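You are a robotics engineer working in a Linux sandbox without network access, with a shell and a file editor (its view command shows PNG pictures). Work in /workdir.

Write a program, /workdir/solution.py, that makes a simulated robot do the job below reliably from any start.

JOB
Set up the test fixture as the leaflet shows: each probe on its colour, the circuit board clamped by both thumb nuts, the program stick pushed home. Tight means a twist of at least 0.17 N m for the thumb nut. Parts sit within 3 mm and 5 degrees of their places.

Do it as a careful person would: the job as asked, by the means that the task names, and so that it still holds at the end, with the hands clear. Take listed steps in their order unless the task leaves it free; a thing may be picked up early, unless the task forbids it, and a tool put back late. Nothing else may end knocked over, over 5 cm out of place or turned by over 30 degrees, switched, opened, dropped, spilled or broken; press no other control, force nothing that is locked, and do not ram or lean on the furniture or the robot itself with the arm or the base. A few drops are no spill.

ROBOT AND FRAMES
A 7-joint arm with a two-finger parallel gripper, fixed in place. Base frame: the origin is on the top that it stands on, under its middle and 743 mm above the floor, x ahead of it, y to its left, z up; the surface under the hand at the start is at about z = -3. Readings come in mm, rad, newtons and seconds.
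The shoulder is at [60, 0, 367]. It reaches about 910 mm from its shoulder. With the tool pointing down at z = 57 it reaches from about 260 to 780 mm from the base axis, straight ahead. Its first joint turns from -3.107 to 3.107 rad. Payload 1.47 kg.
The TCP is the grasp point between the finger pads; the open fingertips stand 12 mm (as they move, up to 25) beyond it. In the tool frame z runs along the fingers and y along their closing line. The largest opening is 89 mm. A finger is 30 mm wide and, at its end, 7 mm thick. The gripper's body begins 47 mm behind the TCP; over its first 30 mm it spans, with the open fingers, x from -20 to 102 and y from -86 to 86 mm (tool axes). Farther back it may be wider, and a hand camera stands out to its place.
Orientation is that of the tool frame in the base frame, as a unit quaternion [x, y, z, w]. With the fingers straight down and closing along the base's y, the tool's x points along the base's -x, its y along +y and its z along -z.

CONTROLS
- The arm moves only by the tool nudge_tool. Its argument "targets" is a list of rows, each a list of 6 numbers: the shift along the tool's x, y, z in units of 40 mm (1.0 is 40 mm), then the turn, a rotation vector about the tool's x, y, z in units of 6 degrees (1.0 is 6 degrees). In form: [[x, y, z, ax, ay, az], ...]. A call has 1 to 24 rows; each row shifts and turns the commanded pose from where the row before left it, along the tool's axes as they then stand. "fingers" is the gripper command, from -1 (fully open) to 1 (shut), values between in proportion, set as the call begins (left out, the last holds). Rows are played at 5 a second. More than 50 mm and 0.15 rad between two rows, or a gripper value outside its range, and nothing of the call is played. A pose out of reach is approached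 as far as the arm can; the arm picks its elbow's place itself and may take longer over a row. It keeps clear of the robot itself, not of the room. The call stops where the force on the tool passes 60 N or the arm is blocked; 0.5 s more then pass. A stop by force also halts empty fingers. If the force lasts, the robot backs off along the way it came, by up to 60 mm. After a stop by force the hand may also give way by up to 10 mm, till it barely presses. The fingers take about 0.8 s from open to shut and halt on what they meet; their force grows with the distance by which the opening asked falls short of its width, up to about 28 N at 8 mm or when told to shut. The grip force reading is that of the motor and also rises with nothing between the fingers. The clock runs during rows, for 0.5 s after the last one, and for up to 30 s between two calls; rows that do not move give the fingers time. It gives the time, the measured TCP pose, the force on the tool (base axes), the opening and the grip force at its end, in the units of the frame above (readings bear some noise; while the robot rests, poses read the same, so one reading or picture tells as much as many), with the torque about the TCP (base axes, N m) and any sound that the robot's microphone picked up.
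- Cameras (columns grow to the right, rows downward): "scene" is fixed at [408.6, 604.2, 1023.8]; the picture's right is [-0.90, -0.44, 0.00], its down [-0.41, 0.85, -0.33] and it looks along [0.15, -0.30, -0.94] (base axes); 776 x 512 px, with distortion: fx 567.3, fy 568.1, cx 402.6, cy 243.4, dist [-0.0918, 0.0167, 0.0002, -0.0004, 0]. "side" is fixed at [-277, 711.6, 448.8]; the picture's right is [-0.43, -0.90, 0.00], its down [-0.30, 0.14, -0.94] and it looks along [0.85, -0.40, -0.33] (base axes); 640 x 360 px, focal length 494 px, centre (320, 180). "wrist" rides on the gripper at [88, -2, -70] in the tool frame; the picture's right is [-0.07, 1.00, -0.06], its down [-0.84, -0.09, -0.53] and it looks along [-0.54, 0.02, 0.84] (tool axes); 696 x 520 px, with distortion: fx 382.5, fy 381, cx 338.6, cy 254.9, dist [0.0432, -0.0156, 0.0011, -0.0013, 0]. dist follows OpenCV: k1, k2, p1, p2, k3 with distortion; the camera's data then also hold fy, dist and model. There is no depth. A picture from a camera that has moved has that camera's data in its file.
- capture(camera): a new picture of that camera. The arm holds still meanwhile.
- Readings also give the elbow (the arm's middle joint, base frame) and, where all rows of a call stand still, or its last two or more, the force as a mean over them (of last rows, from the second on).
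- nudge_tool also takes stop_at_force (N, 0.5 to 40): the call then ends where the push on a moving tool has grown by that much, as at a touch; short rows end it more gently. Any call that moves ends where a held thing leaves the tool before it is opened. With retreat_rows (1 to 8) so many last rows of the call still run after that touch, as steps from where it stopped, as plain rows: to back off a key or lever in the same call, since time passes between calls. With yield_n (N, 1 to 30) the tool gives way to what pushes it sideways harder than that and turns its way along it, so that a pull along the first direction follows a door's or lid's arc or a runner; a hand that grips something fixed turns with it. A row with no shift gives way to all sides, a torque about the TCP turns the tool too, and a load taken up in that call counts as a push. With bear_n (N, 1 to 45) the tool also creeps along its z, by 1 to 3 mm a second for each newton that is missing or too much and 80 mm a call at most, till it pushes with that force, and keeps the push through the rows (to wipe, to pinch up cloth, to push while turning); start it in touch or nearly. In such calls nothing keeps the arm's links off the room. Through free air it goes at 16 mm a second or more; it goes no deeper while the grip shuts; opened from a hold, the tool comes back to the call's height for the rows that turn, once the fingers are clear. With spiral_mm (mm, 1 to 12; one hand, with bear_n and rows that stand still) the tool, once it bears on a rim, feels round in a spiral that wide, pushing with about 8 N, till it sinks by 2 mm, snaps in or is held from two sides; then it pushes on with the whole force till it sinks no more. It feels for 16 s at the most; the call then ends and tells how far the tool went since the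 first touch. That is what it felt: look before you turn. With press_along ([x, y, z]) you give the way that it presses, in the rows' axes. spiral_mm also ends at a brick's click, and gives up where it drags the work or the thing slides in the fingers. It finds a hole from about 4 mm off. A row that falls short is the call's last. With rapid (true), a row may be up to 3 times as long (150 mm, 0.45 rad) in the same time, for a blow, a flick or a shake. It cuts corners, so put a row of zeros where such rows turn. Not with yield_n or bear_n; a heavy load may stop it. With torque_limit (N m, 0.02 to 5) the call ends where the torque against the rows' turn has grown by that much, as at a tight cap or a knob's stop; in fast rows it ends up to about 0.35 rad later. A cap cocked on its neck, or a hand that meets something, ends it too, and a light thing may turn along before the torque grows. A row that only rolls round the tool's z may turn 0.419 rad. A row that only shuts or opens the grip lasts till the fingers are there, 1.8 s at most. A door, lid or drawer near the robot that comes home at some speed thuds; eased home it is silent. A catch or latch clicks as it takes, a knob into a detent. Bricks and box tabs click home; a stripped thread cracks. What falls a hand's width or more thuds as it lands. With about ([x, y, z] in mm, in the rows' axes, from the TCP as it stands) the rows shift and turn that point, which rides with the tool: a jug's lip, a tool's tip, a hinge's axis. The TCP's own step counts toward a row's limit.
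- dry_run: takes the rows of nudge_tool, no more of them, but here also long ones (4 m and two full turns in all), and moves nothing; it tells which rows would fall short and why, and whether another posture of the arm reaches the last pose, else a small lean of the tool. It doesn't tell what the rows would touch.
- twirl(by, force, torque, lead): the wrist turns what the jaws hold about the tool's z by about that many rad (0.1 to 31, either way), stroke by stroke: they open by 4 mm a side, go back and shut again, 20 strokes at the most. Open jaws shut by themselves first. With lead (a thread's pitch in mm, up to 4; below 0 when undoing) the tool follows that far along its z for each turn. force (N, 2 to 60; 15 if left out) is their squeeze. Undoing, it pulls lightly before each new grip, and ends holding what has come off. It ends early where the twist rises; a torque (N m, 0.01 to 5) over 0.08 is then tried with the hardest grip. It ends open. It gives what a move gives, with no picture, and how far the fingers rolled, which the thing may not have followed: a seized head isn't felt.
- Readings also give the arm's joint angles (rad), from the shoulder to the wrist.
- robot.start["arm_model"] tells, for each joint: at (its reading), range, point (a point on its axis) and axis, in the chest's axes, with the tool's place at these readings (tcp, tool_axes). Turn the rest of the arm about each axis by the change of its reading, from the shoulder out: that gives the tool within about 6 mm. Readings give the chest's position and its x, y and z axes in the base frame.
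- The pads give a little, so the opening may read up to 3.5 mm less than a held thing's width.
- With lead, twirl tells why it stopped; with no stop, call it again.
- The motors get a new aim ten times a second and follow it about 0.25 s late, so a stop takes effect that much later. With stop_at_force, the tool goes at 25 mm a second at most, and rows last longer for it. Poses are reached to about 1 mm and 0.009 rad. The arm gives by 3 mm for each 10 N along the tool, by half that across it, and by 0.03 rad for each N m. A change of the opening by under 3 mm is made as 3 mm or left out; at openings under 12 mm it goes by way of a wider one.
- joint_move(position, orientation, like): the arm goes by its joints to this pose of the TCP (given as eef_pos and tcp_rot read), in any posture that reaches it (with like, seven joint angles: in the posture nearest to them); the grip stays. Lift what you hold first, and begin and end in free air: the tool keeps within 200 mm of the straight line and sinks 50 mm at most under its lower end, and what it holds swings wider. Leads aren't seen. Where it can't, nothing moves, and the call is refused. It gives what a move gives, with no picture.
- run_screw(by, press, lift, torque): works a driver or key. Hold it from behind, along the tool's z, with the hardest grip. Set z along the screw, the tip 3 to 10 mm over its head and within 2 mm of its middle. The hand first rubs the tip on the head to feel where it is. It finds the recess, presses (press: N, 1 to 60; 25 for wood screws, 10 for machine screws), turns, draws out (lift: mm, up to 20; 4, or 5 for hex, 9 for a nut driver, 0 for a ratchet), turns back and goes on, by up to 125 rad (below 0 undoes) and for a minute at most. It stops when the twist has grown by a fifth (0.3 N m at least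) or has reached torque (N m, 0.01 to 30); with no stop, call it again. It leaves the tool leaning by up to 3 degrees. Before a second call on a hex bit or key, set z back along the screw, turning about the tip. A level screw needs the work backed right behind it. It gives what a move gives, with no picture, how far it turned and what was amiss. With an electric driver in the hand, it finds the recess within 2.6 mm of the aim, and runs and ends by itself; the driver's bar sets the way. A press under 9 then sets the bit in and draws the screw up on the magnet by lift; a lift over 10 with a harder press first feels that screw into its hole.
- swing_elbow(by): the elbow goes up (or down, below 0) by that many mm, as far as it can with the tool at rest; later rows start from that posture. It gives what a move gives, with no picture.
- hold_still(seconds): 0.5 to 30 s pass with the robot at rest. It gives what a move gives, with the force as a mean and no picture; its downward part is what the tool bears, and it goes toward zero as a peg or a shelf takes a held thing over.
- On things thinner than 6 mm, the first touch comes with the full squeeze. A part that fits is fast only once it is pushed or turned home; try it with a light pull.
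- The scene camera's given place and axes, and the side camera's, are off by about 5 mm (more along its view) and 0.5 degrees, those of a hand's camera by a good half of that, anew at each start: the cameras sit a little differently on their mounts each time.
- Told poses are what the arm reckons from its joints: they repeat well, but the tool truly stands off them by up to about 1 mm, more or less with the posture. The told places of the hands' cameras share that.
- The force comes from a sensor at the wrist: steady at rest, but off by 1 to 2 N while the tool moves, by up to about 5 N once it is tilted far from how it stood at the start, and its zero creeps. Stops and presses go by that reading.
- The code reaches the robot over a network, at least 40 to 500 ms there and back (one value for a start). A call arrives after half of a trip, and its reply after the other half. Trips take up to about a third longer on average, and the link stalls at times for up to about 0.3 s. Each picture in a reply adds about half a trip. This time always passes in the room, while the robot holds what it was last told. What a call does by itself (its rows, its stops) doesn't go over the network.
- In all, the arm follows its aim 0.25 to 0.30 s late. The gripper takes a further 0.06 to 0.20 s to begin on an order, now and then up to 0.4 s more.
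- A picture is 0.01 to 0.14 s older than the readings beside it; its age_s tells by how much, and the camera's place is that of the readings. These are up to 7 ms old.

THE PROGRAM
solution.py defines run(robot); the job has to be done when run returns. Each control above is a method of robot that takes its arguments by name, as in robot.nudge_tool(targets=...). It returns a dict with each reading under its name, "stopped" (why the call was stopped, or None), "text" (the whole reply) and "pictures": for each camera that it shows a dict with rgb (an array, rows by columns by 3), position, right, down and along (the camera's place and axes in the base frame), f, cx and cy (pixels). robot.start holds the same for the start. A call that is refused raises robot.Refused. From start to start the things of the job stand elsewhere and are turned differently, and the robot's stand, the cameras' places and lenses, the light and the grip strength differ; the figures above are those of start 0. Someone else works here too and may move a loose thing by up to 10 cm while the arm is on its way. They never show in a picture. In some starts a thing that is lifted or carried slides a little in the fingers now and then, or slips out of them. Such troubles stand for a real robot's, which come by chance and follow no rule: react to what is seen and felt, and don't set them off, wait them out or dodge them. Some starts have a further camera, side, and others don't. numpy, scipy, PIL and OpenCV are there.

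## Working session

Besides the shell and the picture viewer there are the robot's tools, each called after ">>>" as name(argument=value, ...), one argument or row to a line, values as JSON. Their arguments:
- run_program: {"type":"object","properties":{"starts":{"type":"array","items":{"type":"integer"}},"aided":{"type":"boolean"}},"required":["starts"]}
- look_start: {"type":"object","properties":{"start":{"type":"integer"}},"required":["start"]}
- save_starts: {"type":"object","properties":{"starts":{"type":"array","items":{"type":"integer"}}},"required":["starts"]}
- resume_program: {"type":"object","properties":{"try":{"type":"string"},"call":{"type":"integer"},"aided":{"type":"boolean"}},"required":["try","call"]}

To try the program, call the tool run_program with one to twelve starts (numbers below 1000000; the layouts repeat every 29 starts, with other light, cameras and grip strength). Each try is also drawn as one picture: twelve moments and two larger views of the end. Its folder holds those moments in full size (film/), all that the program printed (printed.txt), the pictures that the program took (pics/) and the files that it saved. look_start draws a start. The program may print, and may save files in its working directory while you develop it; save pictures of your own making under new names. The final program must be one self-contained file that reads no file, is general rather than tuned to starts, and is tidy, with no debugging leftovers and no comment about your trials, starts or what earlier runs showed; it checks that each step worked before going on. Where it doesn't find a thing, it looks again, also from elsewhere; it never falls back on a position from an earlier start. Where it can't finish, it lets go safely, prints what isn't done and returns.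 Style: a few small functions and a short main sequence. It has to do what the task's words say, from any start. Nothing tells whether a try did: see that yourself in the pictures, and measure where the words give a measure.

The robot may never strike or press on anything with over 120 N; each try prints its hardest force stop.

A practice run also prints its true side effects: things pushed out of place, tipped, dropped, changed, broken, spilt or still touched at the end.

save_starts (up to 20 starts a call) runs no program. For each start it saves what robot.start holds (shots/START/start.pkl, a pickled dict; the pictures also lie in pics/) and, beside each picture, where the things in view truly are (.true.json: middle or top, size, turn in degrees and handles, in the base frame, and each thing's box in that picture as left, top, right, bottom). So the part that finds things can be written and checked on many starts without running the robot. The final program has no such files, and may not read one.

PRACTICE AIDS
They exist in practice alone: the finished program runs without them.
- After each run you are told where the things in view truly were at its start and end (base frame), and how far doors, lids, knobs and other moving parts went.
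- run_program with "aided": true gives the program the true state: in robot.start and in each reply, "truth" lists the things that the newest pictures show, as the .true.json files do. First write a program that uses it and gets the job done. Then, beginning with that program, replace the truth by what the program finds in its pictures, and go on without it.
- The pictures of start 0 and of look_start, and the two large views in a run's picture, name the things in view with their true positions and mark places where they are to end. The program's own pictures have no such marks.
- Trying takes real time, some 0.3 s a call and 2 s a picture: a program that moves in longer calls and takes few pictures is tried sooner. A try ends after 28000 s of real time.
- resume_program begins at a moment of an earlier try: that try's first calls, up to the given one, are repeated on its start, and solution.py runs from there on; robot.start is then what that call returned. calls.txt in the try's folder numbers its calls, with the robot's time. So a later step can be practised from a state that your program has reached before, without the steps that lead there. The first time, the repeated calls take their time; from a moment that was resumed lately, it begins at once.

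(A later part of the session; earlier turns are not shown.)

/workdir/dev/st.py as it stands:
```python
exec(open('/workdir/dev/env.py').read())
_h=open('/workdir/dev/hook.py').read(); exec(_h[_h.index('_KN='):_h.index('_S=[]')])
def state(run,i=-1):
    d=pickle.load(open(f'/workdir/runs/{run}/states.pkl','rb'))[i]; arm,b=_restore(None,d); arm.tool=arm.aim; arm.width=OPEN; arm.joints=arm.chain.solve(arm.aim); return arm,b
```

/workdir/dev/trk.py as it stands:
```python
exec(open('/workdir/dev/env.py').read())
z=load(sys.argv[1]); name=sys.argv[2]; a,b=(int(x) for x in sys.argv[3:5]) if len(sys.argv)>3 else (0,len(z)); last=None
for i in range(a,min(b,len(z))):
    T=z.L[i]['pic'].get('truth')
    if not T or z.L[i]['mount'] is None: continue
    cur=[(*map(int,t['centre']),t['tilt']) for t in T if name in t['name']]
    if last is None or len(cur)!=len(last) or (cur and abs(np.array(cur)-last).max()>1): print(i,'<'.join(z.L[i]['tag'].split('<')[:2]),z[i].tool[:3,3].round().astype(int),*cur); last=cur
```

```bash
cd /workdir && cat src/30_vision.py src/45_plan.py
```

```text
# ---------------------------------------------------------------- pictures

def fingertip(width):
    """How far the fingertips stand beyond the TCP at this opening."""
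    return np.sqrt(54.7 ** 2 - (width / 2 - 9) ** 2) - 29.7


def finger_solids(width):
    """The stepped fingers in the tool's frame."""
    tip = fingertip(width)
    steps = [(30, 7, 0, 17), (30, 14, 17, 39), (32, 26, 39, 62)]
    return [Solid(rectangle(wide, thick, 0, side * (width + thick) / 2), tip - far, tip - near)
            for wide, thick, near, far in steps for side in (-1, 1)]


def sample(image, pixels):
    flat = pixels.reshape(-1, pixels.shape[-2], 2).astype(np.float32)
    values = cv2.remap(image, flat, None, cv2.INTER_LINEAR, borderMode=cv2.BORDER_REPLICATE)
    return values.reshape(pixels.shape[:-1] + image.shape[2:])


def edge_field(tones, knee):
    """Edge strength from 0 to 1 as a vector at twice the angle of the edge's normal."""
    dx = cv2.Scharr(tones, cv2.CV_32F, 1, 0, scale=1 / 32)
    dy = cv2.Scharr(tones, cv2.CV_32F, 0, 1, scale=1 / 32)
    xx, yy, xy = (dx * dx).sum(2), (dy * dy).sum(2), (dx * dy).sum(2)
    return np.dstack([xx - yy, 2 * xy]) / (xx + yy + knee * np.sqrt(xx + yy) + 0.1)[..., None]


def doubled(normals):
    x, y = normals[..., 0], normals[..., 1]
    return np.stack([x * x - y * y, 2 * x * y], -1)


class View:
    """An undistorted picture with its camera's pose and, from the wrist, the hand's."""

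    def __init__(self, picture, correction=np.eye(4), mount=None, width=0.0, white=(1, 1, 1)):
        self.white = np.float32(white)
        self.focus = np.array([picture["f"], picture.get("fy", picture["f"])])
        self.centre = np.array([picture["cx"], picture["cy"]])
        self.size = np.array(picture["rgb"].shape[1::-1])
        self.lens = np.vstack([np.c_[np.diag(self.focus), self.centre], UP])
        source, _ = cv2.initUndistortRectifyMap(
            self.lens, np.array(picture.get("dist", [0.0] * 5), float), None, self.lens,
            tuple(self.size.tolist()), cv2.CV_32FC2)
        self.rgb = cv2.remap(np.ascontiguousarray(picture["rgb"], np.uint8), source, None,
                             cv2.INTER_CUBIC, borderMode=cv2.BORDER_REPLICATE)
        self.framed = np.pad(((source > 3) & (source < self.size - 4)).all(2)[3:-3, 3:-3], 3).astype(np.uint8)
        axes = np.c_[picture["right"], picture["down"], picture["along"]]
        self.told = twist(np.r_[picture["position"], Rotation.from_matrix(axes).as_rotvec(degrees=True)])
        self.eye = self.told @ correction
        self.tool = None if mount is None else self.told @ inv(mount)
        self.fingers = [] if mount is None else finger_solids(width)
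        self.load = []      # the shape and pose of what the hand holds

    def bare(self):
        """This view with the held part no longer counted as hiding anything."""
        view = copy.copy(self)
        view.load = []
        return view

    @cached_property
    def smooth(self):
        return cv2.GaussianBlur(self.rgb / self.white, (0, 0), 0.7)

    @cached_property
    def tones(self):
        """The picture with its dark tones spread out."""
        return 16 * np.sqrt(self.smooth + 4)

    @cached_property
    def field(self):
        return cv2.GaussianBlur(edge_field(self.tones, 5), (0, 0), 0.8)

    @cached_property
    def open_area(self):
        """The pixels that the fingers leave free."""
        mask = self.framed.copy()
        for solid in self.fingers:
            corners = self.project(carry(self.tool, solid.corners))
            cv2.fillConvexPoly(mask, cv2.convexHull(corners.astype(np.int32)), 0)
        return cv2.erode(mask, np.ones((9, 9), np.uint8))

    def project(self, points):
        local = (points - self.eye[:3, 3]) @ self.eye[:3, :3]
        return local[..., :2] / np.maximum(local[..., 2:], 1) * self.focus + self.centre

    def ground(self, pixels, height):
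        """Where the rays through the pixels meet a level plane."""
        rays = np.c_[(pixels - self.centre) / self.focus, np.ones(len(pixels))] @ self.eye[:3, :3].T
        return self.eye[:3, 3] + rays * (height - self.eye[2, 3]) / np.minimum(rays[:, 2:], -0.01)

    def outline(self, shape, place, others=()):
        """The visible edge points of a shape (in its frame) and their normals in the picture."""
        points, tangents = shape.edges(carry(inv(place), self.eye[:3, 3]))
        world = carry(place, points)
        pixels = self.project(world)
        shown = sample(self.framed, pixels) > 0
        low, high = pixels.min(0, initial=np.inf), pixels.max(0, initial=-np.inf)
        others = [*others, *self.load]
        boxes = [self.project(carry(at, other.corners)) for other, at in others]
        for solids, at in [(self.fingers, self.tool)] + [
                (other.solids, at) for (other, at), box in zip(others, boxes)
                if (box.min(0) < high).all() and (box.max(0) > low).all()]:
            for solid in solids:
                shown &= ~solid.hides(carry(inv(at), world), carry(inv(at), self.eye[:3, 3]), 0.3)
        along = unit(self.project(carry(place, points + 0.1 * tangents)) - pixels)
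        return points[shown], along[shown, ::-1] * [1, -1]

    def nearest_edges(self, pixels, normals, reach):
        """The edge that each pixel finds along its normal, and a weight for its strength."""
        steps = np.arange(-reach - 1, reach + 1.01, 0.25)
        profile = sample(self.tones, pixels + steps[:, None, None] * normals)
        slope, steps = norm(profile[8:] - profile[:-8], axis=2) / 2, steps[4:-4]
        peaks = slope * (slope >= ndimage.maximum_filter1d(slope, 5, axis=0))
        peaks[[0, -1]] = 0
        best = (np.sqrt(peaks) * np.exp(-(steps[:, None] / reach) ** 2)).argmax(0)
        strength = peaks[best, np.arange(len(pixels))]
        return pixels + steps[best, None] * normals, strength ** 2 / (strength ** 2 + 9)


def agreement(views, outlines, places):
    """How well the pictures' edges bear out an outline at each of several poses, up to 1."""
    total, count = np.zeros(len(places)), 0
    for view, (points, normals) in zip(views, outlines):
        if len(points):
            found = sample(view.field, view.project(carry(places, points)))
            total += (found * doubled(normals)).sum((1, 2))
            count += len(points)
    return total / max(count, 25)


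def varied(place, steps, axes):
    """A pose shifted and turned about its own origin, along the axes of another frame."""
    frame = shifted(axes, place[:3, 3] - axes[:3, 3])
    return frame @ twist(steps) @ inv(frame) @ place


def search(shape, views, place, spread, axes=np.eye(4), others=(), rounds=4, tries=700):
    """The best of many random poses round a guess, in narrowing rounds."""
    random = np.random.default_rng(0)
    for level in range(rounds):
        outlines = [view.outline(shape, place, others) for view in views]
        steps = random.normal(size=(tries, 6)) * spread * 0.55 ** level
        steps[0] = 0
        places = varied(place, steps, axes)
        scores = agreement(views, outlines, places)
        place = places[scores.argmax()]
    return place, scores.max()


def refine(shape, views, place_in, spread, others=(), reaches=(4, 3, 2, 2)):
    """The parameters that lay a shape, posed by place_in(parameters, view), on the edges."""
    spread = np.asarray(spread, float)
    scaled = np.zeros(len(spread))

    def misfit(trial):
        return np.concatenate([0.5 * trial] + [
            weights * ((view.project(carry(place_in(trial * spread, view), points)) - found) * normals).sum(1)
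            for view, points, normals, found, weights in matches])

    for reach in reaches:
        matches = []
        for view in views:
            place = place_in(scaled * spread, view)
            points, normals = view.outline(shape, place, others)
            if len(points):
                pixels = view.project(carry(place, points))
                found, weights = view.nearest_edges(pixels, normals, reach)
                weights = weights / (1 + (norm(found - pixels, axis=1) * 3 / reach) ** 2)
                matches.append((view, points, normals, found, 0.6 * np.sqrt(weights)))
        here = misfit(scaled)
        slopes = np.array([misfit(scaled + 0.01 * step) - here for step in np.eye(len(spread))]).T / 0.01
        scaled = scaled - np.linalg.lstsq(slopes, here, rcond=None)[0]
    return scaled * spread


def fit(shape, views, place, spread, axes=np.eye(4), others=()):
    """A pose that is right within a few pixels made exact, and its agreement."""
    step = refine(shape, views, lambda trial, _: varied(place, trial, axes), spread, others)
    place = varied(place, step, axes)
    return place, agreement(views, [view.outline(shape, place, others) for view in views], place[None])[0]


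class Chart:
    """A level grid, x to the right and y downward, on which pictures are laid out."""

    def __init__(self, frame, low, high, cell=1.0):
        self.frame, self.low, self.cell = frame, np.array(low, float), cell
        self.ticks = [np.arange(a, b, cell) for a, b in zip(low, high)]

    @cached_property
    def cells(self):
        return np.dstack(np.meshgrid(*self.ticks))

    def index(self, points):
        return (points[..., :2] - self.low) / self.cell

    def heights(self, bodies):
        """For each cell, the top of the highest body there."""
        tops = np.full([len(ticks) for ticks in self.ticks[::-1]], TABLE, np.float32)
        solids = [carry(inv(self.frame) @ place, solid.corners) for shape, place in bodies for solid in shape.solids]
        for corners in sorted(solids, key=lambda points: points[:, 2].max()):
            hull = cv2.convexHull(np.rint(8 * self.index(corners)).astype(np.int32))
            cv2.fillConvexPoly(tops, hull, corners[:, 2].max(), shift=3)
        return tops

    def layer(self, view, image, height):
        """One view's image as it falls on a plane, and where it is valid."""
        plane = (inv(view.eye) @ self.frame @ pose([*self.low, height]))[:3, [0, 1, 3]] * [self.cell, self.cell, 1]
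        image, valid = (cv2.warpPerspective(source, view.lens @ plane, self.cells.shape[1::-1],
                                            flags=cv2.INTER_LINEAR | cv2.WARP_INVERSE_MAP,
                                            borderMode=cv2.BORDER_REPLICATE) for source in (image, view.open_area))
        return image, (valid > 0) & (self.index(self.cells) @ plane[2, :2] + plane[2, 2] > 0)

    def edges(self, views, height):
        """The edges that the views agree on at this height."""
        total, count = 0, 0
        for view in views:
            tones, valid = self.layer(view, view.tones, height)
            total, count = total + edge_field(tones, 5) * valid[..., None], count + valid
        return (total / np.maximum(count, 1.3)[..., None]).astype(np.float32)

    def match(self, edges, points, tangents, headings):
        """For each cell, the best agreement of an outline centred there, and its heading."""
        half = int(norm(points, axis=1).max() / self.cell) + 2
        best, turn = np.full(edges.shape[:2], -1.0), np.zeros(edges.shape[:2])
        for heading in headings:
            at = np.rint(carry(pose(heading=heading), points) / self.cell).astype(int) + half
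            kernel = np.zeros((2 * half + 1, 2 * half + 1, 2), np.float32)
            np.add.at(kernel, (at[:, 1], at[:, 0]), -doubled(carry(pose(heading=heading), tangents)))
            score = sum(cv2.filter2D(edges[..., k], -1, kernel[..., k] / len(points),
                                     borderType=cv2.BORDER_CONSTANT) for k in (0, 1))
            turn[score > best] = heading
            best = np.maximum(best, score)
        return best, turn


# ---------------------------------------------------------------- keeping clear

@lru_cache(maxsize=None)
def hand_points(*widths):
    """Points on the hand in the tool's frame, with its fingers at each of the openings."""
    span = 122 + 0.67 * max(widths)
    housing = [Solid(rectangle(60, 110), -100, -45), Solid(rectangle(38, span), -70, -37),
               Solid(rectangle(42, 48, 90), -90, -45), Solid(rectangle(60, 48, 55), -105, -75),
               Solid(rectangle(32, 60, -48), -128, -72), Solid(circle(52), -300, -100)]
    fingers = [solid.skin(4 if solid.high > 12 else 6) for width in widths for solid in finger_solids(width)]
    return np.vstack(fingers + [solid.skin(7 if solid.high > -60 else 9 if solid.low > -200 else 16) for solid in housing])


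@lru_cache(maxsize=None)
def tip_corners(width):
    return np.vstack([solid.corners for solid in finger_solids(width)[:2]])


class Terrain:
    """The heights of everything on the bench, widened by several margins."""
    PENALTIES = {-2: np.inf, 0: 20, 1: 4, 3: 1.5, 8: 0.7}

    def __init__(self, frame, bodies, shunned):
        self.chart, self.shunned = Chart(frame, (-700, -500), (700, 500)), shunned
        self.to_cells = inv(frame @ pose([*self.chart.low, 0]))
        self.layers = {0: self.chart.heights(bodies)}

    def layer(self, margin):
        if margin not in self.layers:
            disc = cv2.getStructuringElement(cv2.MORPH_ELLIPSE * (margin < 20), (2 * abs(margin) + 1,) * 2)
            self.layers[margin] = (cv2.dilate if margin > 0 else cv2.erode)(self.layers[0], disc)
        return self.layers[margin]

    def depth(self, tools, points, *margins):
        """How far points carried by each tool pose would have to rise to be clear, for each margin."""
        local = carry(np.float32(self.to_cells @ tools), np.float32(points))
        cells = np.rint(local[..., :2])
        depths = [(sample(self.layer(margin), cells) - local[..., 2]).max(-1) for margin in margins]
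        return depths[0] if len(margins) == 1 else np.array(depths)

    def cost(self, tools, points, limit=np.inf):
        """How awkward each pose of the tool is, for the arm and for the things near it."""
        costs = strain(tools)
        for tool in self.shunned:
            apart = tools - tool
            costs += 5 * (norm(apart[:, :2, 3], axis=1) < 15) * (norm(apart[:, :3, :3], axis=(1, 2)) < 0.6)
        usable = costs < limit
        if usable.any():
            touching = self.depth(tools[usable], points, *self.PENALTIES).T > -0.3
            costs[usable] += np.where(touching, list(self.PENALTIES.values()), 0).sum(1)
        return np.where(costs < limit, costs, np.inf)

    def above(self, tool, points):
        """The pose raised into free air."""
        return shifted(tool, max(self.depth(tool, points, 8) + 12, 0) * UP)


def carried_points(arm):
    """Points on the hand and on what it holds, in the tool's frame."""
    load = [carry(arm.held, solid.skin(6)) for solid in arm.load.shape.solids] if arm.load else []
    return np.vstack([hand_points(round(arm.width))] + load)


def route(arm, terrain, start, end):
    """Poses and postures that lead from one pose in free air to another, as low as is safe, or None."""
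    points = carried_points(arm)
    for extra in (0, 15, 30, 50, 80, 120, 180, 260):
        floor = min(start[2, 3], end[2, 3]) + extra
        first, last = (shifted(tool, max(floor - tool[2, 3], 0) * UP) for tool in (start, end))
        stops = [first] * bool(floor > start[2, 3]) + stations(first, last) + [end] * bool(floor > end[2, 3])
        postures = [arm.chain.solve(stop) for stop in stops]
        if all(joints is not None for joints in postures):
            tools, links = arm.chain.forward(np.vstack([np.linspace(a, b, 3 + int(50 * abs(b - a).max()))
                                                        for a, b in zip([arm.joints] + postures, postures)]))
            forearm = np.linspace(links[:, 3], links[:, 5], 8) - 55 * UP
            if terrain.depth(tools, points, 5).max() < -6 and terrain.depth(pose(), forearm, 55).max() < 0:
                return list(zip(stops, postures))
    return None


def travel(arm, terrain, target):
    """Rises into free air and goes to a pose, or to free air over it."""
    points = carried_points(arm)
    start = terrain.above(arm.aim, points)
    if start[2, 3] > arm.aim[2, 3] + 3:
        arm.go(start, 12)
    way = route(arm, terrain, arm.tool, terrain.above(target, points))
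    if not way or any(arm.swing(stop, joints) and (joints[3] > FOLDED or arm.go(stop, 20, stop_at_force=15))
                      for stop, joints in way):
        terrain.shunned.append(target)
        raise Blocked("there is no clear way for the arm")


def approach(arm, target):
    """Goes the last stretch straight and by feel, then trims what is left of the error."""
    if arm.go(target, 5, stop_at_force=7):
        raise Setback("the hand met something on its way down")
    for _ in range(3):
        error = (target - arm.tool)[:3, 3]
        if norm(error * [1, 1, 0.5]) > 0.45:
            arm.go(shifted(arm.aim, 0.7 * error))


# ---------------------------------------------------------------- choosing a grip

GAPS = [(16, 0), (7, 1.5)]      # how much wider than a part the jaws may open, and the cost of that


Grip = namedtuple("Grip", "cost tool width group")      # the tool in a part's frame; a group's grips are much alike


def handle_grips(kind, handle):
    """The grips that hold a part well enough by one of its handles."""
    body = kind.shape.solids[handle.solid]
    frame = pose(body.centre * [1, 1, 0], handle.turn)
    length, width, _ = abs(body.size @ frame[:3, :3]).round(1)
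    half, tip = 0 if kind.symmetry > 2 else length / 2, fingertip(width)
    face = np.array(list(itertools.product(np.linspace(-half, half, 1 + int(half)), [0],
                                           np.linspace(body.low, body.high, 12))))
    choices = np.array(list(itertools.product(
        (0, 180)[:1 + (kind.symmetry == 1)], range(-180, 180, 5), range(len(handle.lows)), range(-44, 45))))
    side, tilt, rank, ahead = choices.T
    tools = twist(np.outer(side, np.eye(6)[5])) @ twist(np.outer(-tilt, np.eye(6)[4])) @ hand(tip * UP, 0)
    tools[:, 0, 3] += ahead
    tools[:, 2, 3] += np.take(handle.lows, rank) + 15 * abs(np.sin(np.radians(tilt)))
    on_pad = carry(np.float32(inv(tools)), face)
    hold = np.clip(np.minimum(15 - abs(on_pad[..., 0]), tip - on_pad[..., 2]) / 4, 0, 1).mean(1)
    hold /= hold[tilt == 0].max()
    off_centre = carry(inv(tools), body.centre * UP)[:, 0] / max(16, half / 2.5)
    costs = handle.cost + 2.5 * np.log(np.clip(hold, 0.05, 1)) ** 2 + abs(tilt) / 25 + rank + off_centre ** 2
    usable = (hold > 0.07) & (carry(inv(frame @ tools), kind.shape.corners)[..., 2].min(1) > -30)
    return [Grip(costs[k], frame @ tools[k], width, (handle, *choices[k] // [1, 1, 1, 4])) for k in np.flatnonzero(usable)]


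@lru_cache(maxsize=None)
def grips(kind):
    return sorted((grip for handle in kind.handles for grip in handle_grips(kind, handle)), key=lambda grip: grip.cost)


def workable(tools):
    """Which poses have the jaws about level and the hand no flatter than its housing allows."""
    tilt = np.degrees(np.arctan2(tools[..., 2, 0], -tools[..., 2, 2]))
    return (abs(tools[..., 2, 1]) < 0.5) & (tilt > -47) & (tilt < 77)


@dataclass
class Plan:
    cost: float
    part: object
    grip: np.ndarray        # the tool in the part's frame
    width: float
    opening: float
    goal: np.ndarray        # the part's pose when it is put down
    final: bool = True      # or else the part is only put aside


def placings(tools, terrain, width, drop):
    """The cost of letting a part go at each pose of the tool, and how far short of it that must be."""
    releasing = hand_points(round(width), round(width) + GAPS[-1][0])
    shorts = np.clip(terrain.depth(tools, releasing, 0) + 1, 0, drop)
    return 0.8 * shorts + terrain.cost(shifted(tools, shorts[:, None] * UP), releasing), shorts


def plans(part, goals, terrain, straight=False):
    """The better ways to take a part and put it at one of the goals."""
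    kind, found, seen, limit = part.kind, [], set(), 80
    starts, ends = part.place @ kind.turns, np.reshape([goal @ kind.turns for goal in goals], (-1, 4, 4))
    for cost, tool, width, group in grips(kind)[:1 if straight else None]:
        if group in seen or cost > limit - 2:
            continue
        firsts, lasts = (places[workable(places @ tool)] for places in (starts, ends))
        if len(firsts) and len(lasts):
            firsts = firsts[terrain.depth(firsts @ tool, tip_corners(width), -2) < -1.2]
        if len(firsts) and len(lasts):
            seen.add(group)
            taking = np.array([terrain.cost(firsts @ tool, hand_points(width, width + gap), limit - cost) + extra
                               for gap, extra in GAPS])
            if cost + taking.min() < limit:
                putting = cost + placings(lasts @ tool, terrain, width, kind.drop)[0]
                end, taking = putting.argmin(), taking + putting.min()
                limit = min(limit, taking.min() + 1.5)
                found += [Plan(taking[gap, k], part, inv(part.place) @ firsts[k] @ tool, width, width + GAPS[gap][0],
                               lasts[end] @ inv(firsts[k]) @ part.place) for gap, k in np.argwhere(taking < limit)]
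    return found


def reachable(arm, plan):
    """Whether the arm has postures for both ends of a plan and for the way between them."""
    first, last = plan.part.place @ plan.grip, plan.goal @ plan.grip
    way = stations(shifted(first, 70 * UP), shifted(last, 70 * UP))
    return all(arm.chain.solve(tool) is not None for tool in [first, shifted(first, 50 * UP), *way, last])


def best_plan(arm, bench, parts, goals, straight=False, without=()):
    """The cheapest way to put one of the parts at one of the goals that the arm can reach, or None."""
    options = [plan for part in parts for plan in plans(part, goals, bench.terrain(part, *without), straight)]
    return next((plan for plan in sorted(options, key=lambda plan: plan.cost)[:40] if reachable(arm, plan)), None)
```

```bash
cd /workdir && cat dev/hook.py dev/lg.py dev/resurvey.py; ls runs/018_start22 | head -20; grep -rhi "snap\|heard\|click" runs/018*/calls.txt runs/018*/printed.txt | head -20
```

```text
# ---- development hooks
import pickle as _pk, time as _tm
np.set_printoptions(precision=2,suppress=True,linewidth=200)
_LOG=[]
_vi=View.__init__
def _vinit(self,picture,correction=np.eye(4),mount=None,width=0.0,white=(1,1,1)):
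    _vi(self,picture,correction,mount,width,white); self.n=len(_LOG)
    import sys; f=sys._getframe(1); names=[]
    while f and len(names)<4: names.append(f.f_code.co_name); f=f.f_back
    _LOG.append(dict(pic=picture,correction=correction,mount=mount,width=width,white=white,tag='<'.join(n for n in names[1:] if n[0] not in '<_')))
View.__init__=_vinit
_run=run
def run(robot):
    t=_tm.time(); c=_tm.process_time()
    class Tap:
        def __getattr__(s,k): return getattr(robot,k)
        def capture(s,**k):
            o=robot.capture(**k); o['pictures'][k['camera']]['truth']=o.get('truth'); return o
    try: _run(Tap())
    finally:
        _pk.dump(_LOG,open('shots.pkl','wb')); _pk.dump(_S,open('states.pkl','wb')); print('real',round(_tm.time()-t),'cpu',round(_tm.process_time()-c))
_OUT=open('log.txt','w')
def note(*a):
    f=lambda x: '%.2f'%x if isinstance(x,(float,np.floating)) else '('+' '.join('%g'%(round(float(v),1)+0) for v in x)+')' if isinstance(x,np.ndarray) else str(x)
    print(('\n[%d]'%len(_LOG) if a[0] in ('==','!!') else ' |'),*map(f,a),file=_OUT,flush=True,end='')
_KN={k.name:k for k in [*KIT,PEG_RACK,HOLDER]}
def _state(arm,b):
    return dict(F=b.fixture,frame=b.chart.frame,loose=[(p.kind.name,p.place) for p in b.loose],mounted=[(k.name,s) for k,s in b.mounted],furn=[p for _,p in b.furniture],leaf=b.leaflets,
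        arm={k:getattr(arm,k) for k in ('aim','held','correction','white','mounts','mount')},load=arm.load and arm.load.name,clock=arm.reply['clock'],chain=arm.chain.__dict__)
def _restore(robot,d):
    b=Bench(d['frame'],1); b.fixture=d['F']; b.loose=[Part(_KN[n],p) for n,p in d['loose']]; b.mounted=[(_KN[n],p) for n,p in d['mounted']]
    b.furniture=list(zip([MAT_SLAB,RESTS,PEG_RACK.shape,HOLDER.shape],d['furn'] if 'clutter' not in d else [d['frame']@pose([0,-63,0])]*2+d['furn'][1:])); b.leaflets=d['leaf']
    arm=Arm.__new__(Arm); arm.robot=robot; arm.zero=np.zeros(3); arm.chain=Chain.__new__(Chain); arm.chain.__dict__=d['chain']; arm.__dict__.update(d['arm']); arm.load=_KN.get(d['load'])
    u=np.array([9,9,1.1,9,1.7,9,9]); arm.chain.limits=np.clip(arm.chain.limits,-u,u); arm.grip=0; arm.snapped=False
    if robot: arm.read(robot.start)
    return arm,b
_S=[]
_persist=persist
def persist(arm,bench,*a):
    _S.append(_state(arm,bench)); return _persist(arm,bench,*a)
import sys,re,glob
# brief log: only steps with something unusual
for r in [d for a in sys.argv[1:] for d in sorted(glob.glob(f'/workdir/runs/{a}'))]:
    print('##',r.split('/')[-1]); seen={}
    L=open(f'{r}/log.txt').read().split('\n')
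    for i,l in enumerate(L):
        P=l.split(' | '); keep=[]
        for p in P[1:]:
            v=[float(x) for x in re.findall(r'-?\d+\.?\d*',p)]; w=p.split()[0]; odd=True
            if w in('seen','inspect'): odd=max(map(abs,v[:3]))>2 or max(map(abs,v[3:6]))>8 or v[6]<.40
            elif w=='grip': odd=max(map(abs,v[1:4]))>5
            elif w=='hold': odd=v[13]>v[6]+.06 or v[13]<.3; p='hold %.2f>%.2f'%(v[6],v[13])+str(v[7:13]).replace(',','')
            elif w=='fixture': odd=max(map(abs,v[:4]))>1.5 or v[4]<.45
            elif w=='place': odd='inf' in p or v[0]>8
            elif w in('press','down'): odd=v[5]>9
            elif w=='weight': odd=v[0]<-3.5
            elif w=='nut': odd=max(map(abs,v[:2]))>3 or v[3]<.35
            elif w=='home': odd=max(map(abs,v[:3]))>2
            elif w=='pull': odd=v[3]>-5
            elif w=='refused': odd=False
            elif w=='twirl': odd=v[0] not in (19.2,14.38); p='tw'+p.split()[1]+('T' if 'twist at the wrist' in p else ' '.join(p.split()[2:]))
            if odd: keep.append(p)
        if keep or '!!' in l or (i+1<len(L) and '!!' in L[i+1]):
            k=re.sub(r'[-\d.]+','',' '.join([P[0]]+keep)); seen[k]=seen.get(k,0)+1
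            if seen[k]<3: print(' | '.join([P[0]]+keep)[:400])
# re-run Bench.update on the n-th re-survey of a run:  run state_index first_view
exec(open('/workdir/dev/st.py').read())
def truth(V,i): 
    T={}
    for k in range(i,i+8):
        for t in V.L[k]['pic'].get('truth') or []: T[t['name'],tuple(t['centre'])]=t
    return list(T.values())
def resurvey(run,si,i,show=True):
    arm,b=state(run,si); V=load(run); vs=V[i:i+8]; assert all('overlook' in v.tag for v in vs),[v.tag for v in vs]
    for v in vs: v.eye=v.told@arm.correction
    LOG={}; f=Survey.find
    def find(s,kind,*a): r=f(s,kind,*a); LOG[kind.name.split()[-1]]=[round(float(x[0]),2) for x in s.last[:a[0]+1]]; return r
    Survey.find=find; t=time.time(); b.track(vs); b.update(vs); Survey.find=f; T=truth(V,i); out=[]
    for p in b.loose:
        c=carry(p.place,(p.kind.shape.corners.max(0)+p.kind.shape.corners.min(0))/2)
        e,th=min([(norm(c-th['centre']),th) for th in T if th['name']==p.kind.name] or [(999,dict(tilt=0))],key=lambda x:x[0])
        if e>2.5 or abs(lean_of(p.place)-th['tilt'])>8: out.append((p.kind.name,round(float(e),1),round(lean_of(p.place)),th['tilt']))
    print(run,i,'t',round(time.time()-t),'bad',out,LOG); return arm,b,vs
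if __name__=='__main__':
    resurvey(sys.argv[1],int(sys.argv[2]),int(sys.argv[3]))
calls.txt
film
film.png
log.txt
pics
printed.txt
shots.pkl
solution.py
states.pkl
```

```bash
cd /workdir && cat src/10_geom.py; cat dev/drop.py dev/resume.py dev/sub.py
```

```text
"""Sets up the coil board test fixture in the order of its leaflet.

Lengths are mm, angles degrees unless named otherwise, and poses 4 x 4 matrices.
The fixture's frame lies on its top between the studs: x to the right, y away from its label.
"""
import copy
import itertools
from collections import namedtuple
from contextlib import suppress
from dataclasses import dataclass, replace
from functools import cached_property, lru_cache

import cv2
import numpy as np
from numpy.linalg import inv, norm
from scipy import ndimage
from scipy.optimize import least_squares, linear_sum_assignment
from scipy.spatial.transform import Rotation

# ---------------------------------------------------------------- geometry

UP = np.array([0.0, 0.0, 1.0])


def pose(position=(0, 0, 0), heading=0.0, tilt=0.0, roll=0.0):
    """A pose whose x axis points to `heading` and is raised by `tilt`."""
    matrix = np.eye(4)
    matrix[:3, :3] = Rotation.from_euler("ZYX", [heading, -tilt, roll], degrees=True).as_matrix()
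    matrix[:3, 3] = position
    return matrix


def twist(steps):
    """Poses from rows of a shift and a rotation vector."""
    steps = np.asarray(steps, float)
    matrix = np.tile(np.eye(4), steps.shape[:-1] + (1, 1))
    matrix[..., :3, :3] = Rotation.from_rotvec(steps[..., 3:], degrees=True).as_matrix()
    matrix[..., :3, 3] = steps[..., :3]
    return matrix


def untwist(matrix):
    return np.r_[matrix[:3, 3], Rotation.from_matrix(matrix[:3, :3]).as_rotvec(degrees=True)]


def shifted(matrix, shift):
    result = matrix.copy()
    result[..., :3, 3] += shift
    return result


def carry(matrix, points):
    """Points taken through one pose or a stack of poses."""
    points = np.asarray(points, float)
    if points.ndim == 1:
        return matrix[..., :3, :3] @ points + matrix[..., :3, 3]
    return points @ np.swapaxes(matrix[..., :3, :3], -1, -2) + matrix[..., None, :3, 3]


def unit(vectors):
    return vectors / (norm(vectors, axis=-1, keepdims=True) + 1e-12)


def wrap(angle):
    return (angle + 180) % 360 - 180


def heading_of(matrix):
    return np.degrees(np.arctan2(matrix[..., 1, 0], matrix[..., 0, 0]))


def lean_of(matrix):
    """The angle between a pose's z axis and the vertical."""
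    return np.degrees(np.arccos(np.clip(matrix[..., 2, 2], -1, 1)))


def circle(radius, x=0.0, y=0.0):
    angles = np.linspace(0, 2 * np.pi, 4 * int(np.clip(radius + 0.5, 2, 9)), endpoint=False)
    return np.c_[x + radius * np.cos(angles), y + radius * np.sin(angles)]


def rectangle(length, width, x=0.0, y=0.0):
    return np.array([[1, 1], [-1, 1], [-1, -1], [1, -1]]) * [length / 2, width / 2] + [x, y]


def rim(outline, z):
    """Points along a circle or rectangle at height z, with their tangents."""
    following = np.roll(outline, -1, 0)
    if len(outline) > 4:
        points, tangents = outline, following - np.roll(outline, 1, 0)
    else:
        sides = [(a, b - a, int(2 * norm(b - a) ** 0.5)) for a, b in zip(outline, following)]
        points = np.vstack([a + np.linspace(0.08, 0.92, n)[:, None] * d for a, d, n in sides])
        tangents = np.vstack([np.tile(d, (n, 1)) for _, d, n in sides])
    return np.c_[points, np.full(len(points), z)], np.c_[unit(tangents), np.zeros(len(points))]


class Solid:
    """A convex outline drawn up from one height to another."""

    def __init__(self, outline, low, high):
        self.outline, self.low, self.high = outline, low, high
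        along = unit(np.roll(outline, -1, 0) - outline)
        outward = np.c_[along[:, 1], -along[:, 0]]
        self.normals = np.vstack([np.c_[outward, np.zeros(len(outward))], UP, -UP])
        self.offsets = np.r_[(outward * outline).sum(1), high, -low]
        self.corners = np.vstack([np.c_[outline, np.full(len(outline), z)] for z in (low, high)])
        self.centre, self.size = self.corners.mean(0), np.ptp(self.corners, axis=0)

    def hides(self, points, eye, grow=-0.15):
        """Which of the lines from the points to the eye pass through this solid."""
        room = self.offsets + grow - points @ self.normals.T
        rate = (eye - points) @ self.normals.T + 1e-9
        enter = np.where(rate < 0, room / rate, 0).max(1)
        leave = np.where(rate > 0, room / rate, 1).min(1)
        return enter < leave

    def flanks(self, eye):
        """Points on the upright edges, which for a cylinder depend on the eye."""
        feet = self.outline
        if len(feet) > 4:
            centre = feet.mean(0)
            radius, toward = norm(feet[0] - centre), eye[:2] - centre
            near = min(radius / (norm(toward) + 1e-9), 1)
            across = unit(toward[::-1] * [1, -1]) * np.sqrt(1 - near ** 2)
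            feet = centre + radius * (near * unit(toward) + np.array([across, -across]))
        heights = np.linspace(self.low, self.high, 2 + int(2 * (self.high - self.low) ** 0.5))[1:-1]
        points = np.array([[*foot, z] for foot in feet for z in heights])
        return points, np.tile(UP, (len(points), 1))

    def skin(self, spacing):
        """Points on the walls and the upper end, about `spacing` apart."""
        ring = np.vstack([np.linspace(a, b, int(np.ceil(norm(b - a) / spacing)), endpoint=False)
                          for a, b in zip(self.outline, np.roll(self.outline, -1, 0))])
        layers = [(1, z) for z in np.linspace(self.low, self.high, 2 + int(self.size[2] / spacing))]
        layers += [(scale, self.high) for scale in np.arange(1, 0, -2 * spacing / min(self.size[:2]))[1:]]
        return np.vstack([np.c_[self.centre[:2] + scale * (ring - self.centre[:2]), np.full(len(ring), z)]
                          for scale, z in layers])


class Shape:
    """Solids, and marks (outline, height, +1 if facing up or -1) such as the rims of holes."""

    def __init__(self, solids, marks=()):
        self.solids, self.body = solids, solids[0]
        self.corners = np.vstack([solid.corners for solid in solids])
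        loops = [(s.outline, z, 0) for s in solids for z in (s.low, s.high)] + list(marks)
        rims = [rim(outline, z) for outline, z, _ in loops]
        self.points, self.tangents = (np.vstack(side) for side in zip(*rims))
        self.facing = np.concatenate([np.full(len(r[0]), loop[2]) for r, loop in zip(rims, loops)])

    def edges(self, eye):
        """The edge points and tangents that show from the eye, in the shape's frame."""
        front = self.facing * (eye[2] - self.points[:, 2]) >= 0
        pieces = [(self.points[front], self.tangents[front])] + [s.flanks(eye) for s in self.solids]
        points, tangents = (np.vstack(side) for side in zip(*pieces))
        shown = norm(np.cross(tangents, unit(eye - points)), axis=1) > 0.3
        for solid in self.solids:
            shown &= ~solid.hides(points, eye)
        return points[shown], tangents[shown]


def holes(circles, low, high):
    return [(outline, z, side) for outline in circles for z, side in ((low, -1), (high, 1))]



# ---- deliberate drops
_RNG=np.random.default_rng(_SEED)
_sw=Arm.swing; _cnt={}
def _drop(arm):
    note("!!","DROP",arm.load.name,arm.tool[:3,3]); _DROPS[arm.load.name]-=1; _cnt.clear()
    arm.open_to(arm.grip+5); arm.robot.hold_still(seconds=1); arm.open_to(0)
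def _swing(arm,target,joints):
    if arm.load and _DROPS.get(arm.load.name,0)>0:
        left=_cnt.setdefault('left',_RNG.uniform(*_SPAN)); d=norm((target-arm.tool)[:3,3])
        if d>left:
            mid=arm.tool@twist(untwist(inv(arm.tool)@target)*left/d); q=arm.chain.solve(mid)
            if q is not None: _sw(arm,mid,q)
            _drop(arm)
        _cnt['left']=left-d
    return _sw(arm,target,joints)
Arm.swing=_swing
_lower=lower
def lower(arm,*a):
    if _DROPS.get(arm.load.name,0)>0: _drop(arm)
    return _lower(arm,*a)
_la=look_anew; _n=[0]
def look_anew(arm,bench,step):
    _S.append(_state(arm,bench)); _n[0]+=1
    if _n[0]>_LOOKS: raise SystemExit
    note("anew",len(_S)-1); _la(arm,bench,step)
    note("found",*[untwist(inv(bench.fixture)@p.place) for p in bench.loose if step and p.kind is step.kind])

def run(robot):
    arm,bench=_restore(robot,_pk.load(open(f'/workdir/runs/{_FROM}/states.pkl','rb'))[_STATE])
    todo=leaflet_order([RED,YELLOW,BLUE]*2)[_FIRST:_LAST]
    try:
        while todo and persist(arm,bench,*todo[0][1:]): todo.pop(0)
    except SystemExit: pass
    print([t[0] for t in todo])
def sub(p,*pairs):
    s=open(p).read()
    for a,b in zip(pairs[::2],pairs[1::2]):
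        assert a in s,(p,a)
        s=s.replace(a,b)
    open(p,'w').write(s)
def cut(p,a,b,new):
    s=open(p).read(); i=s.index(a); j=s.index(b,i) if b else len(s)
    open(p,'w').write(s[:i]+new+s[j:])
```

```bash
cd /workdir && grep -rli "snap" runs/*/*.txt | head; grep -rhi "snap" runs/*/*.txt | cut -c1-400 | head -8; for r in runs/01[678]_*; do echo $r; grep -a "stick" $r/log.txt | tail -2 | cut -c1-1100; done | head -60
```

```text
runs/014_start22/printed.txt
runs/015_start22/printed.txt
dn [ 61.7 -52.4   0.9] 62 F [-1.3 -2.9  4.4] M -0.01 w 20.0   {"joints allow a turn about the tool's z of": [4.887, -2.793], 'heard': 'snap'}
dn [ 61.7 -53.3   1.9] -118 F [-0.4  0.4  3.9] M 0.0 w 20.0   snap
runs/016_start0
[112] == program stick 12.19 True 1344.20 | seen (-0.4 0.4 -1.2 0.9 0 0) 0.49 | grip 20.10 (0.2 0.3 0.3) | hold (0 0 -0.1) (0 0.1 0) 0.63 (0.5 -0.1 -0.5) (-0.1 0.2 0) 0.63 | fixture (0 0.4 -0.3 0.5) 0.64 | place 1.60 0.00 | press (-0.1 0 4.7) (-2 -1 9.4) | down (-0.3 0.3 -0.4) (-2.1 -1.1 12.1) | inspect (0 -0.2 0.5 0 0 -0.3) 0.68 | home (-0.2 -0.1 1.2) (-10 -6.2 46.3) | inspect (-0.5 0.3 0.3 0 0 1.6) 0.51
runs/016_start4
[170] == program stick 10.37 True 1924.40 | seen (0.3 0 0.1 -0.3 0 0) 0.70 | grip 19.90 (-0.2 0.7 0) | hold (0 0.3 0) (0.1 0 0) 0.58 (0.1 0.3 0) (0.2 0.3 -0.3) 0.58 | fixture (0.5 0.2 -1.1 -0.1) 0.53 | place 0.96 0.00 | press (0.2 0.4 4.8) (-0.6 -1.5 9.3) | down (0.6 0.4 0.4) (-1.8 -2 13.9) | inspect (-1.1 0.4 -0.6 0 0 -0.3) 0.63 | fixture (-0.1 0 0 -0.1) 0.50 | home (0.1 0.4 0.7) (-10.3 -4.6 45.9) | inspect (0 0.1 1 0 0 0.9) 0.55
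runs/016_start7
[115] !! no program stick was found that the hand can take | fixture (0 0.5 0.3 0) 0.66
[123] == program stick 10.87 True 1448.60 | seen (-0.4 -0.1 0.2 -0.3 0 0) 0.70 | grip 20.20 (0.3 0.3 1.3) | hold (0.2 0 0.3) (0.1 0 0) 0.42 (1.4 0.1 1.7) (0.1 -4.4 -0.1) 0.65 | fixture (0.9 -0.3 -0.7 -0.2) 0.54 | place 1.34 0.00 | press (-0.1 -0.7 4.6) (-0.9 -0.8 5.1) | down (0 -0.6 3.1) (0.2 -1.2 1.6) | inspect (-1.1 0.1 -0.1 0 0 0.9) 0.58 | fixture (0 0.5 -0.1 0.3) 0.51 | home (0.5 -2.4 1.3) (-12.6 -3.3 47.5) | inspect (-1 0.5 -0.1 0 0 1) 0.56 | fixture (-0.9 -0.9 -0.5 0) 0.44
runs/016_start9
[199] !! the program stick is not in its place | fixture (-0.7 1.3 -0.2 0.1) 0.65
[207] == program stick 10.59 True 1967.80 | seen (0.4 -0.3 2 0.6 0 0) 0.56 | grip 20.00 (-0.4 1.1 1.4) | hold (0 -0.1 -0.1) (0 0.4 0) 0.62 (0.1 -0.3 -0.1) (-0.4 0.5 -0.1) 0.63 | fixture (0.5 -1.5 -0.2 0.2) 0.60 | place 1.48 0.00 | press (0.8 -0.7 5.2) (-2.1 -1.1 13.5) | down (0.6 -0.6 1.3) (-0.4 0.3 0.8) | inspect (-0.8 0.1 -1.6 0 0 -0.8) 0.67 | home (0.1 -0.5 -0.3) (-11.2 -3.7 46.4) | inspect (1.2 -0.1 1.2 0 0 -2.1) 0.46 | fixture (-0.3 1 -0.1 -0.1) 0.52
runs/017_start22
runs/017_start26
runs/017_start33
[121] == program stick 10.24 True 1495.90 | seen (-2.4 -0.5 -0.9 -0.6 2.4 2.8) 0.68 0.71 | grip 20.40 (-6.1 -1.5 11.6) | weight -0.31 | hold (0.2 0.1 0.2) (0.1 -0.1 0) 0.62 (0.4 0 0.3) (0.2 -3.3 0) 0.63 | fixture (0.6 0.4 -0.5 -0.1) 0.51 | place 0.89 0.00 | press (0.4 0.5 8.7) (-1.5 -0.3 18.2) | spiral (-0.6 -1.5 3.1) | press (-0.4 -1.3 0.1) (-0.6 -0.2 10) | inspect (3.7 -0.6 1.1 -0.1 0 4.4) 0.56 | fixture (-0.1 0 0.1 0.2) 0.47 | home (-0.4 0 1.7) (-7.3 -1.5 47.3) | inspect (-0.4 -1.3 -0.5 0 0 -0.7) 0.53 | fixture (-0.3 -0.9 0.3 -0.2) 0.46
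runs/017_start8
[170] == program stick 8.85 True 1834.00
[178] == program stick 8.84 True 1874.00 | refused joint_move it found no way there; nothing moved (294.6 -0.9 198.3 -0.4 15.2 0) | swung refused: it found no way there; nothing moved (0 -0.6 0 3.1 0 0.4 0) (0 0.7 0 3.1 -0.4 -1.4 -0.3) | refused joint_move it found no way there; nothing moved (316.4 19 139.6 11.7 50 0) | swung refused: it found no way there; nothing moved (1.2 -1.3 -2.1 3 -2.8 0.5 1.1) (0 1.1 0 2.9 -0.4 -1.6 -0.4)
runs/018_start1
[311] !! no program stick was found that the hand can take | fixture (0 0.1 0.3 0.1) 0.64
[327] !! no program stick was found that the hand can take
runs/018_start22
[210] !! the program stick is not in its place | fixture (0.4 -0.2 -0.2 0.1) 0.62
[226] == program stick 10.71 True 1968.50 | seen (0.5 0.5 0.5 -0.5 1.7 2.4) 0.54 0.57 | grip 20.00 (0.3 -0.1 -0.1) | weight -0.01 | hold (0 -0.2 0) (0.1 -0.6 -0.1) 0.64 (-0.8 -0.5 0.5) (-0.1 -1.2 -0.1) 0.68 | fixture (-0.8 0.2 -0.3 -0.2) 0.63 | place 1.57 0.00 | press (0.1 0 3.1) (0.9 -0.4 4.6) | down (0.1 0.2 1.4) (-1 -1 10.7) | inspect (0.2 0.2 -1.2 0 0 -1.3) 0.70 | home (0.2 0.1 0.9) (-6.3 -2.4 50.1) | inspect (0.5 -0.8 1.2 0 0 -0.4) 0.54
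runs/018_start26
[203] == program stick 18.57 False 1800.00 | seen (1.3 0.3 -1 -0.2 8.5 -1.9) 0.52 0.53 | grip 20.30 (0.2 -0.1 0) | weight -0.24 | hold (0.2 -0.1 0.2) (0.1 0.3 0) 0.44 (0.1 -0.1 1) (0.4 1.4 -0.3) 0.47
[206] == program stick 8.32 True 1851.00 | seen (0 0.3 1.4 0.8 0 0) 0.62 0.70 | grip 20.00 (-0.2 0 0.4) | weight -0.07 | hold (0.1 -0.1 -0.1) (0.1 -0.1 0) 0.49 (-0.1 -0.3 -0.1) (0.1 4.1 -0.2) 0.54 | fixture (0.3 -0.2 -0.2 -0.1) 0.52 | place 0.78 0.00 | press (0 -0.4 5.2) (-1 -1.9 5.1) | down (0.1 -0.4 0.2) (-1.9 -2.7 8.7) | inspect (0.5 0 -0.3 0 0 -0.8) 0.63 | home (0.1 0 1.4) (-6.4 -1.6 45.8) | inspect (0.3 -0.7 -0.5 0 0 1) 0.51
runs/018_start8
[115] == program stick 30.80 False 1228.30 | seen (0.8 0 -0.1 0 0 0) 0.63 0.62 | grip 20.10 (-0.1 0.1 0.2) | weight 0.02 | hold (0.1 0 0.1) (-0.1 0 0) 0.53 (0.1 0.1 0.3) (-0.2 0.2 -0.1) 0.52
[118] == program stick 8.74 True 1275.70 | refused joint_move it found no way there; nothing moved (407.8 21.3 120.7 8.9 22.8 0) | swung refused: it found no way there; nothing moved (0.1 0.2 0.2 2.8 -0.4 -0.2 0.1) (0.1 0.9 0 2.9 -0.3 -1.6 -0.3) | seen (0.2 0.2 0.1 -0.4 0 0) 0.68 0.73 | grip 20.10 (0 0.1 0.5) | weight 0.08 | hold (0.3 0.1 0.3) (0.3 0 -0.1) 0.55 (0.3 0.2 0.4) (0.4 0.4 0.3) 0.54 | fixture (-0.2 0.2 0 0) 0.52 | place 1.00 0.00 | press (0.1 0.6 4.2) (-1.1 0.9 8.6) | down (0 0.4 1.3) (-0.4 1.5 1.1) | inspect (-0.8 0 -1 0 0 -2.3) 0.57 | home (0 0.1 0.7) (-6.3 -0.4 46.2) | inspect (1 -0.7 -0.1 0 0 0.6) 0.56 | fixture (-0.1 0.3 0.1 0.1) 0.48
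```

```bash
cd /workdir && cat dev/st.py dev/env.py dev/pics.py; python dev/trk.py 018_start1 "program stick" 110 140; python dev/trk.py 018_start26 "program stick" 110 210
```

```text
exec(open('/workdir/dev/env.py').read())
_h=open('/workdir/dev/hook.py').read(); exec(_h[_h.index('_KN='):_h.index('_S=[]')])
def state(run,i=-1):
    d=pickle.load(open(f'/workdir/runs/{run}/states.pkl','rb'))[i]; arm,b=_restore(None,d); arm.tool=arm.aim; arm.width=OPEN; arm.joints=arm.chain.solve(arm.aim); return arm,b
import glob,pickle,sys,time
for f in sorted(glob.glob('/workdir/src/*.py')): exec(compile(open(f).read(),f,'exec'))
np.set_printoptions(precision=2,suppress=True,linewidth=200)
def load(run,last=True):
    run=glob.glob(f'/workdir/runs/{run}')[0]
    L=pickle.load(open(run+'/shots.pkl','rb'))
    class Lazy:
        def __len__(s): return len(L)
        def __getitem__(s,i):
            if isinstance(i,slice): return [s[k] for k in range(len(L))[i]]
            d=L[i]; W=[x for x in L if x['mount'] is not None][-1]
            v=View(d['pic'],W['correction'] if d['mount'] is not None else np.eye(4),W['mount'] if d['mount'] is not None else None,d['width'],W.get('white',(1,1,1))); v.tag=d['tag']; v.n=i; v.log=d; return v
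    z=Lazy(); z.L=L; z.dir=run
    if 'white' not in L[-1]: [x for x in L if x['mount'] is not None][-1]['white']=colour_cast(z[2])
    return z
def draw(view,items,k=1,box=None,gamma=1):
    im=view.rgb
    x0,y0=0,0
    if box is not None:
        c=view.project(items[0][1][:3,3]) if np.isscalar(box) else None
        x0,y0,x1,y1=(int(np.clip(c[0]-box,0,696-2*box)),int(np.clip(c[1]-box,0,520-2*box)),0,0) if c is not None else box
        if c is not None: x1,y1=x0+2*box,y0+2*box
        im=im[y0:y1,x0:x1]
    im=cv2.resize((255*(im/255)**gamma).astype(np.uint8),None,fx=k,fy=k,interpolation=cv2.INTER_CUBIC)
    for sh,T in items:
        p,n=view.outline(sh,T)
        if len(p):
            for q in (view.project(carry(T,p))-[x0,y0]+.5)*k-.5: cv2.circle(im,(int(round(q[0])),int(round(q[1]))),1 if k>1.5 else 0,(255,0,255),-1)
    return im
def tile(ims,w=1400,out='/workdir/tmp/a.png',labels=None):
    ims=[np.ascontiguousarray(i) for i in ims]
    if labels:
        for i,l in zip(ims,labels): cv2.putText(i,str(l),(3,13),0,.42,(0,0,0),3); cv2.putText(i,str(l),(3,13),0,.42,(255,255,0))
    c=min(len(ims),max(1,w//ims[0].shape[1]))
    while len(ims)%c: ims.append(0*ims[0])
    cv2.imwrite(out,np.vstack([np.hstack(ims[i:i+c]) for i in range(0,len(ims),c)])[...,::-1])
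def note(*a): pass
# run:view[:x0,y0,x1,y1] ...
exec(open('/workdir/dev/env.py').read())
k=float(sys.argv[1]); ims=[];lab=[];C={}
for a in sys.argv[2:]:
    r,ids,*box=a.split(':'); V=C.setdefault(r,None) or load(r.replace('_','_start')); C[r]=V
    for i in ids.split(','): ims.append(draw(V[int(i)],[],k,tuple(map(int,box[0].split(','))) if box else None,.7)); lab.append(f'{r}:{i}')
tile(ims,1400,labels=lab)
110 sights<inspect [359  58 143] (290, 300, 9, 90)
118 sights<bring [476 191  58] (474, 164, 42, 1)
119 overlook<survey [472  51 182] (473, 164, 25, 0)
110 sights<bring [576  93 137] (312, 297, 13, 90)
128 overlook<survey [511 103 191] (311, 314, 9, 109)
186 sights<bring [517 233  70] (517, 206, 59, 0)
187 overlook<survey [511 103 191] (488, 184, 17, 70)
205 put_aside<fetch [447 236  46] (446, 235, 23, 87)
206 sights<look_closer [320 291 105] (445, 234, 13, 90)
208 sights<bring [500 157 128] (499, 136, 109, 0)
209 sights<bring [446 166  86] (446, 146, 68, 0)
```

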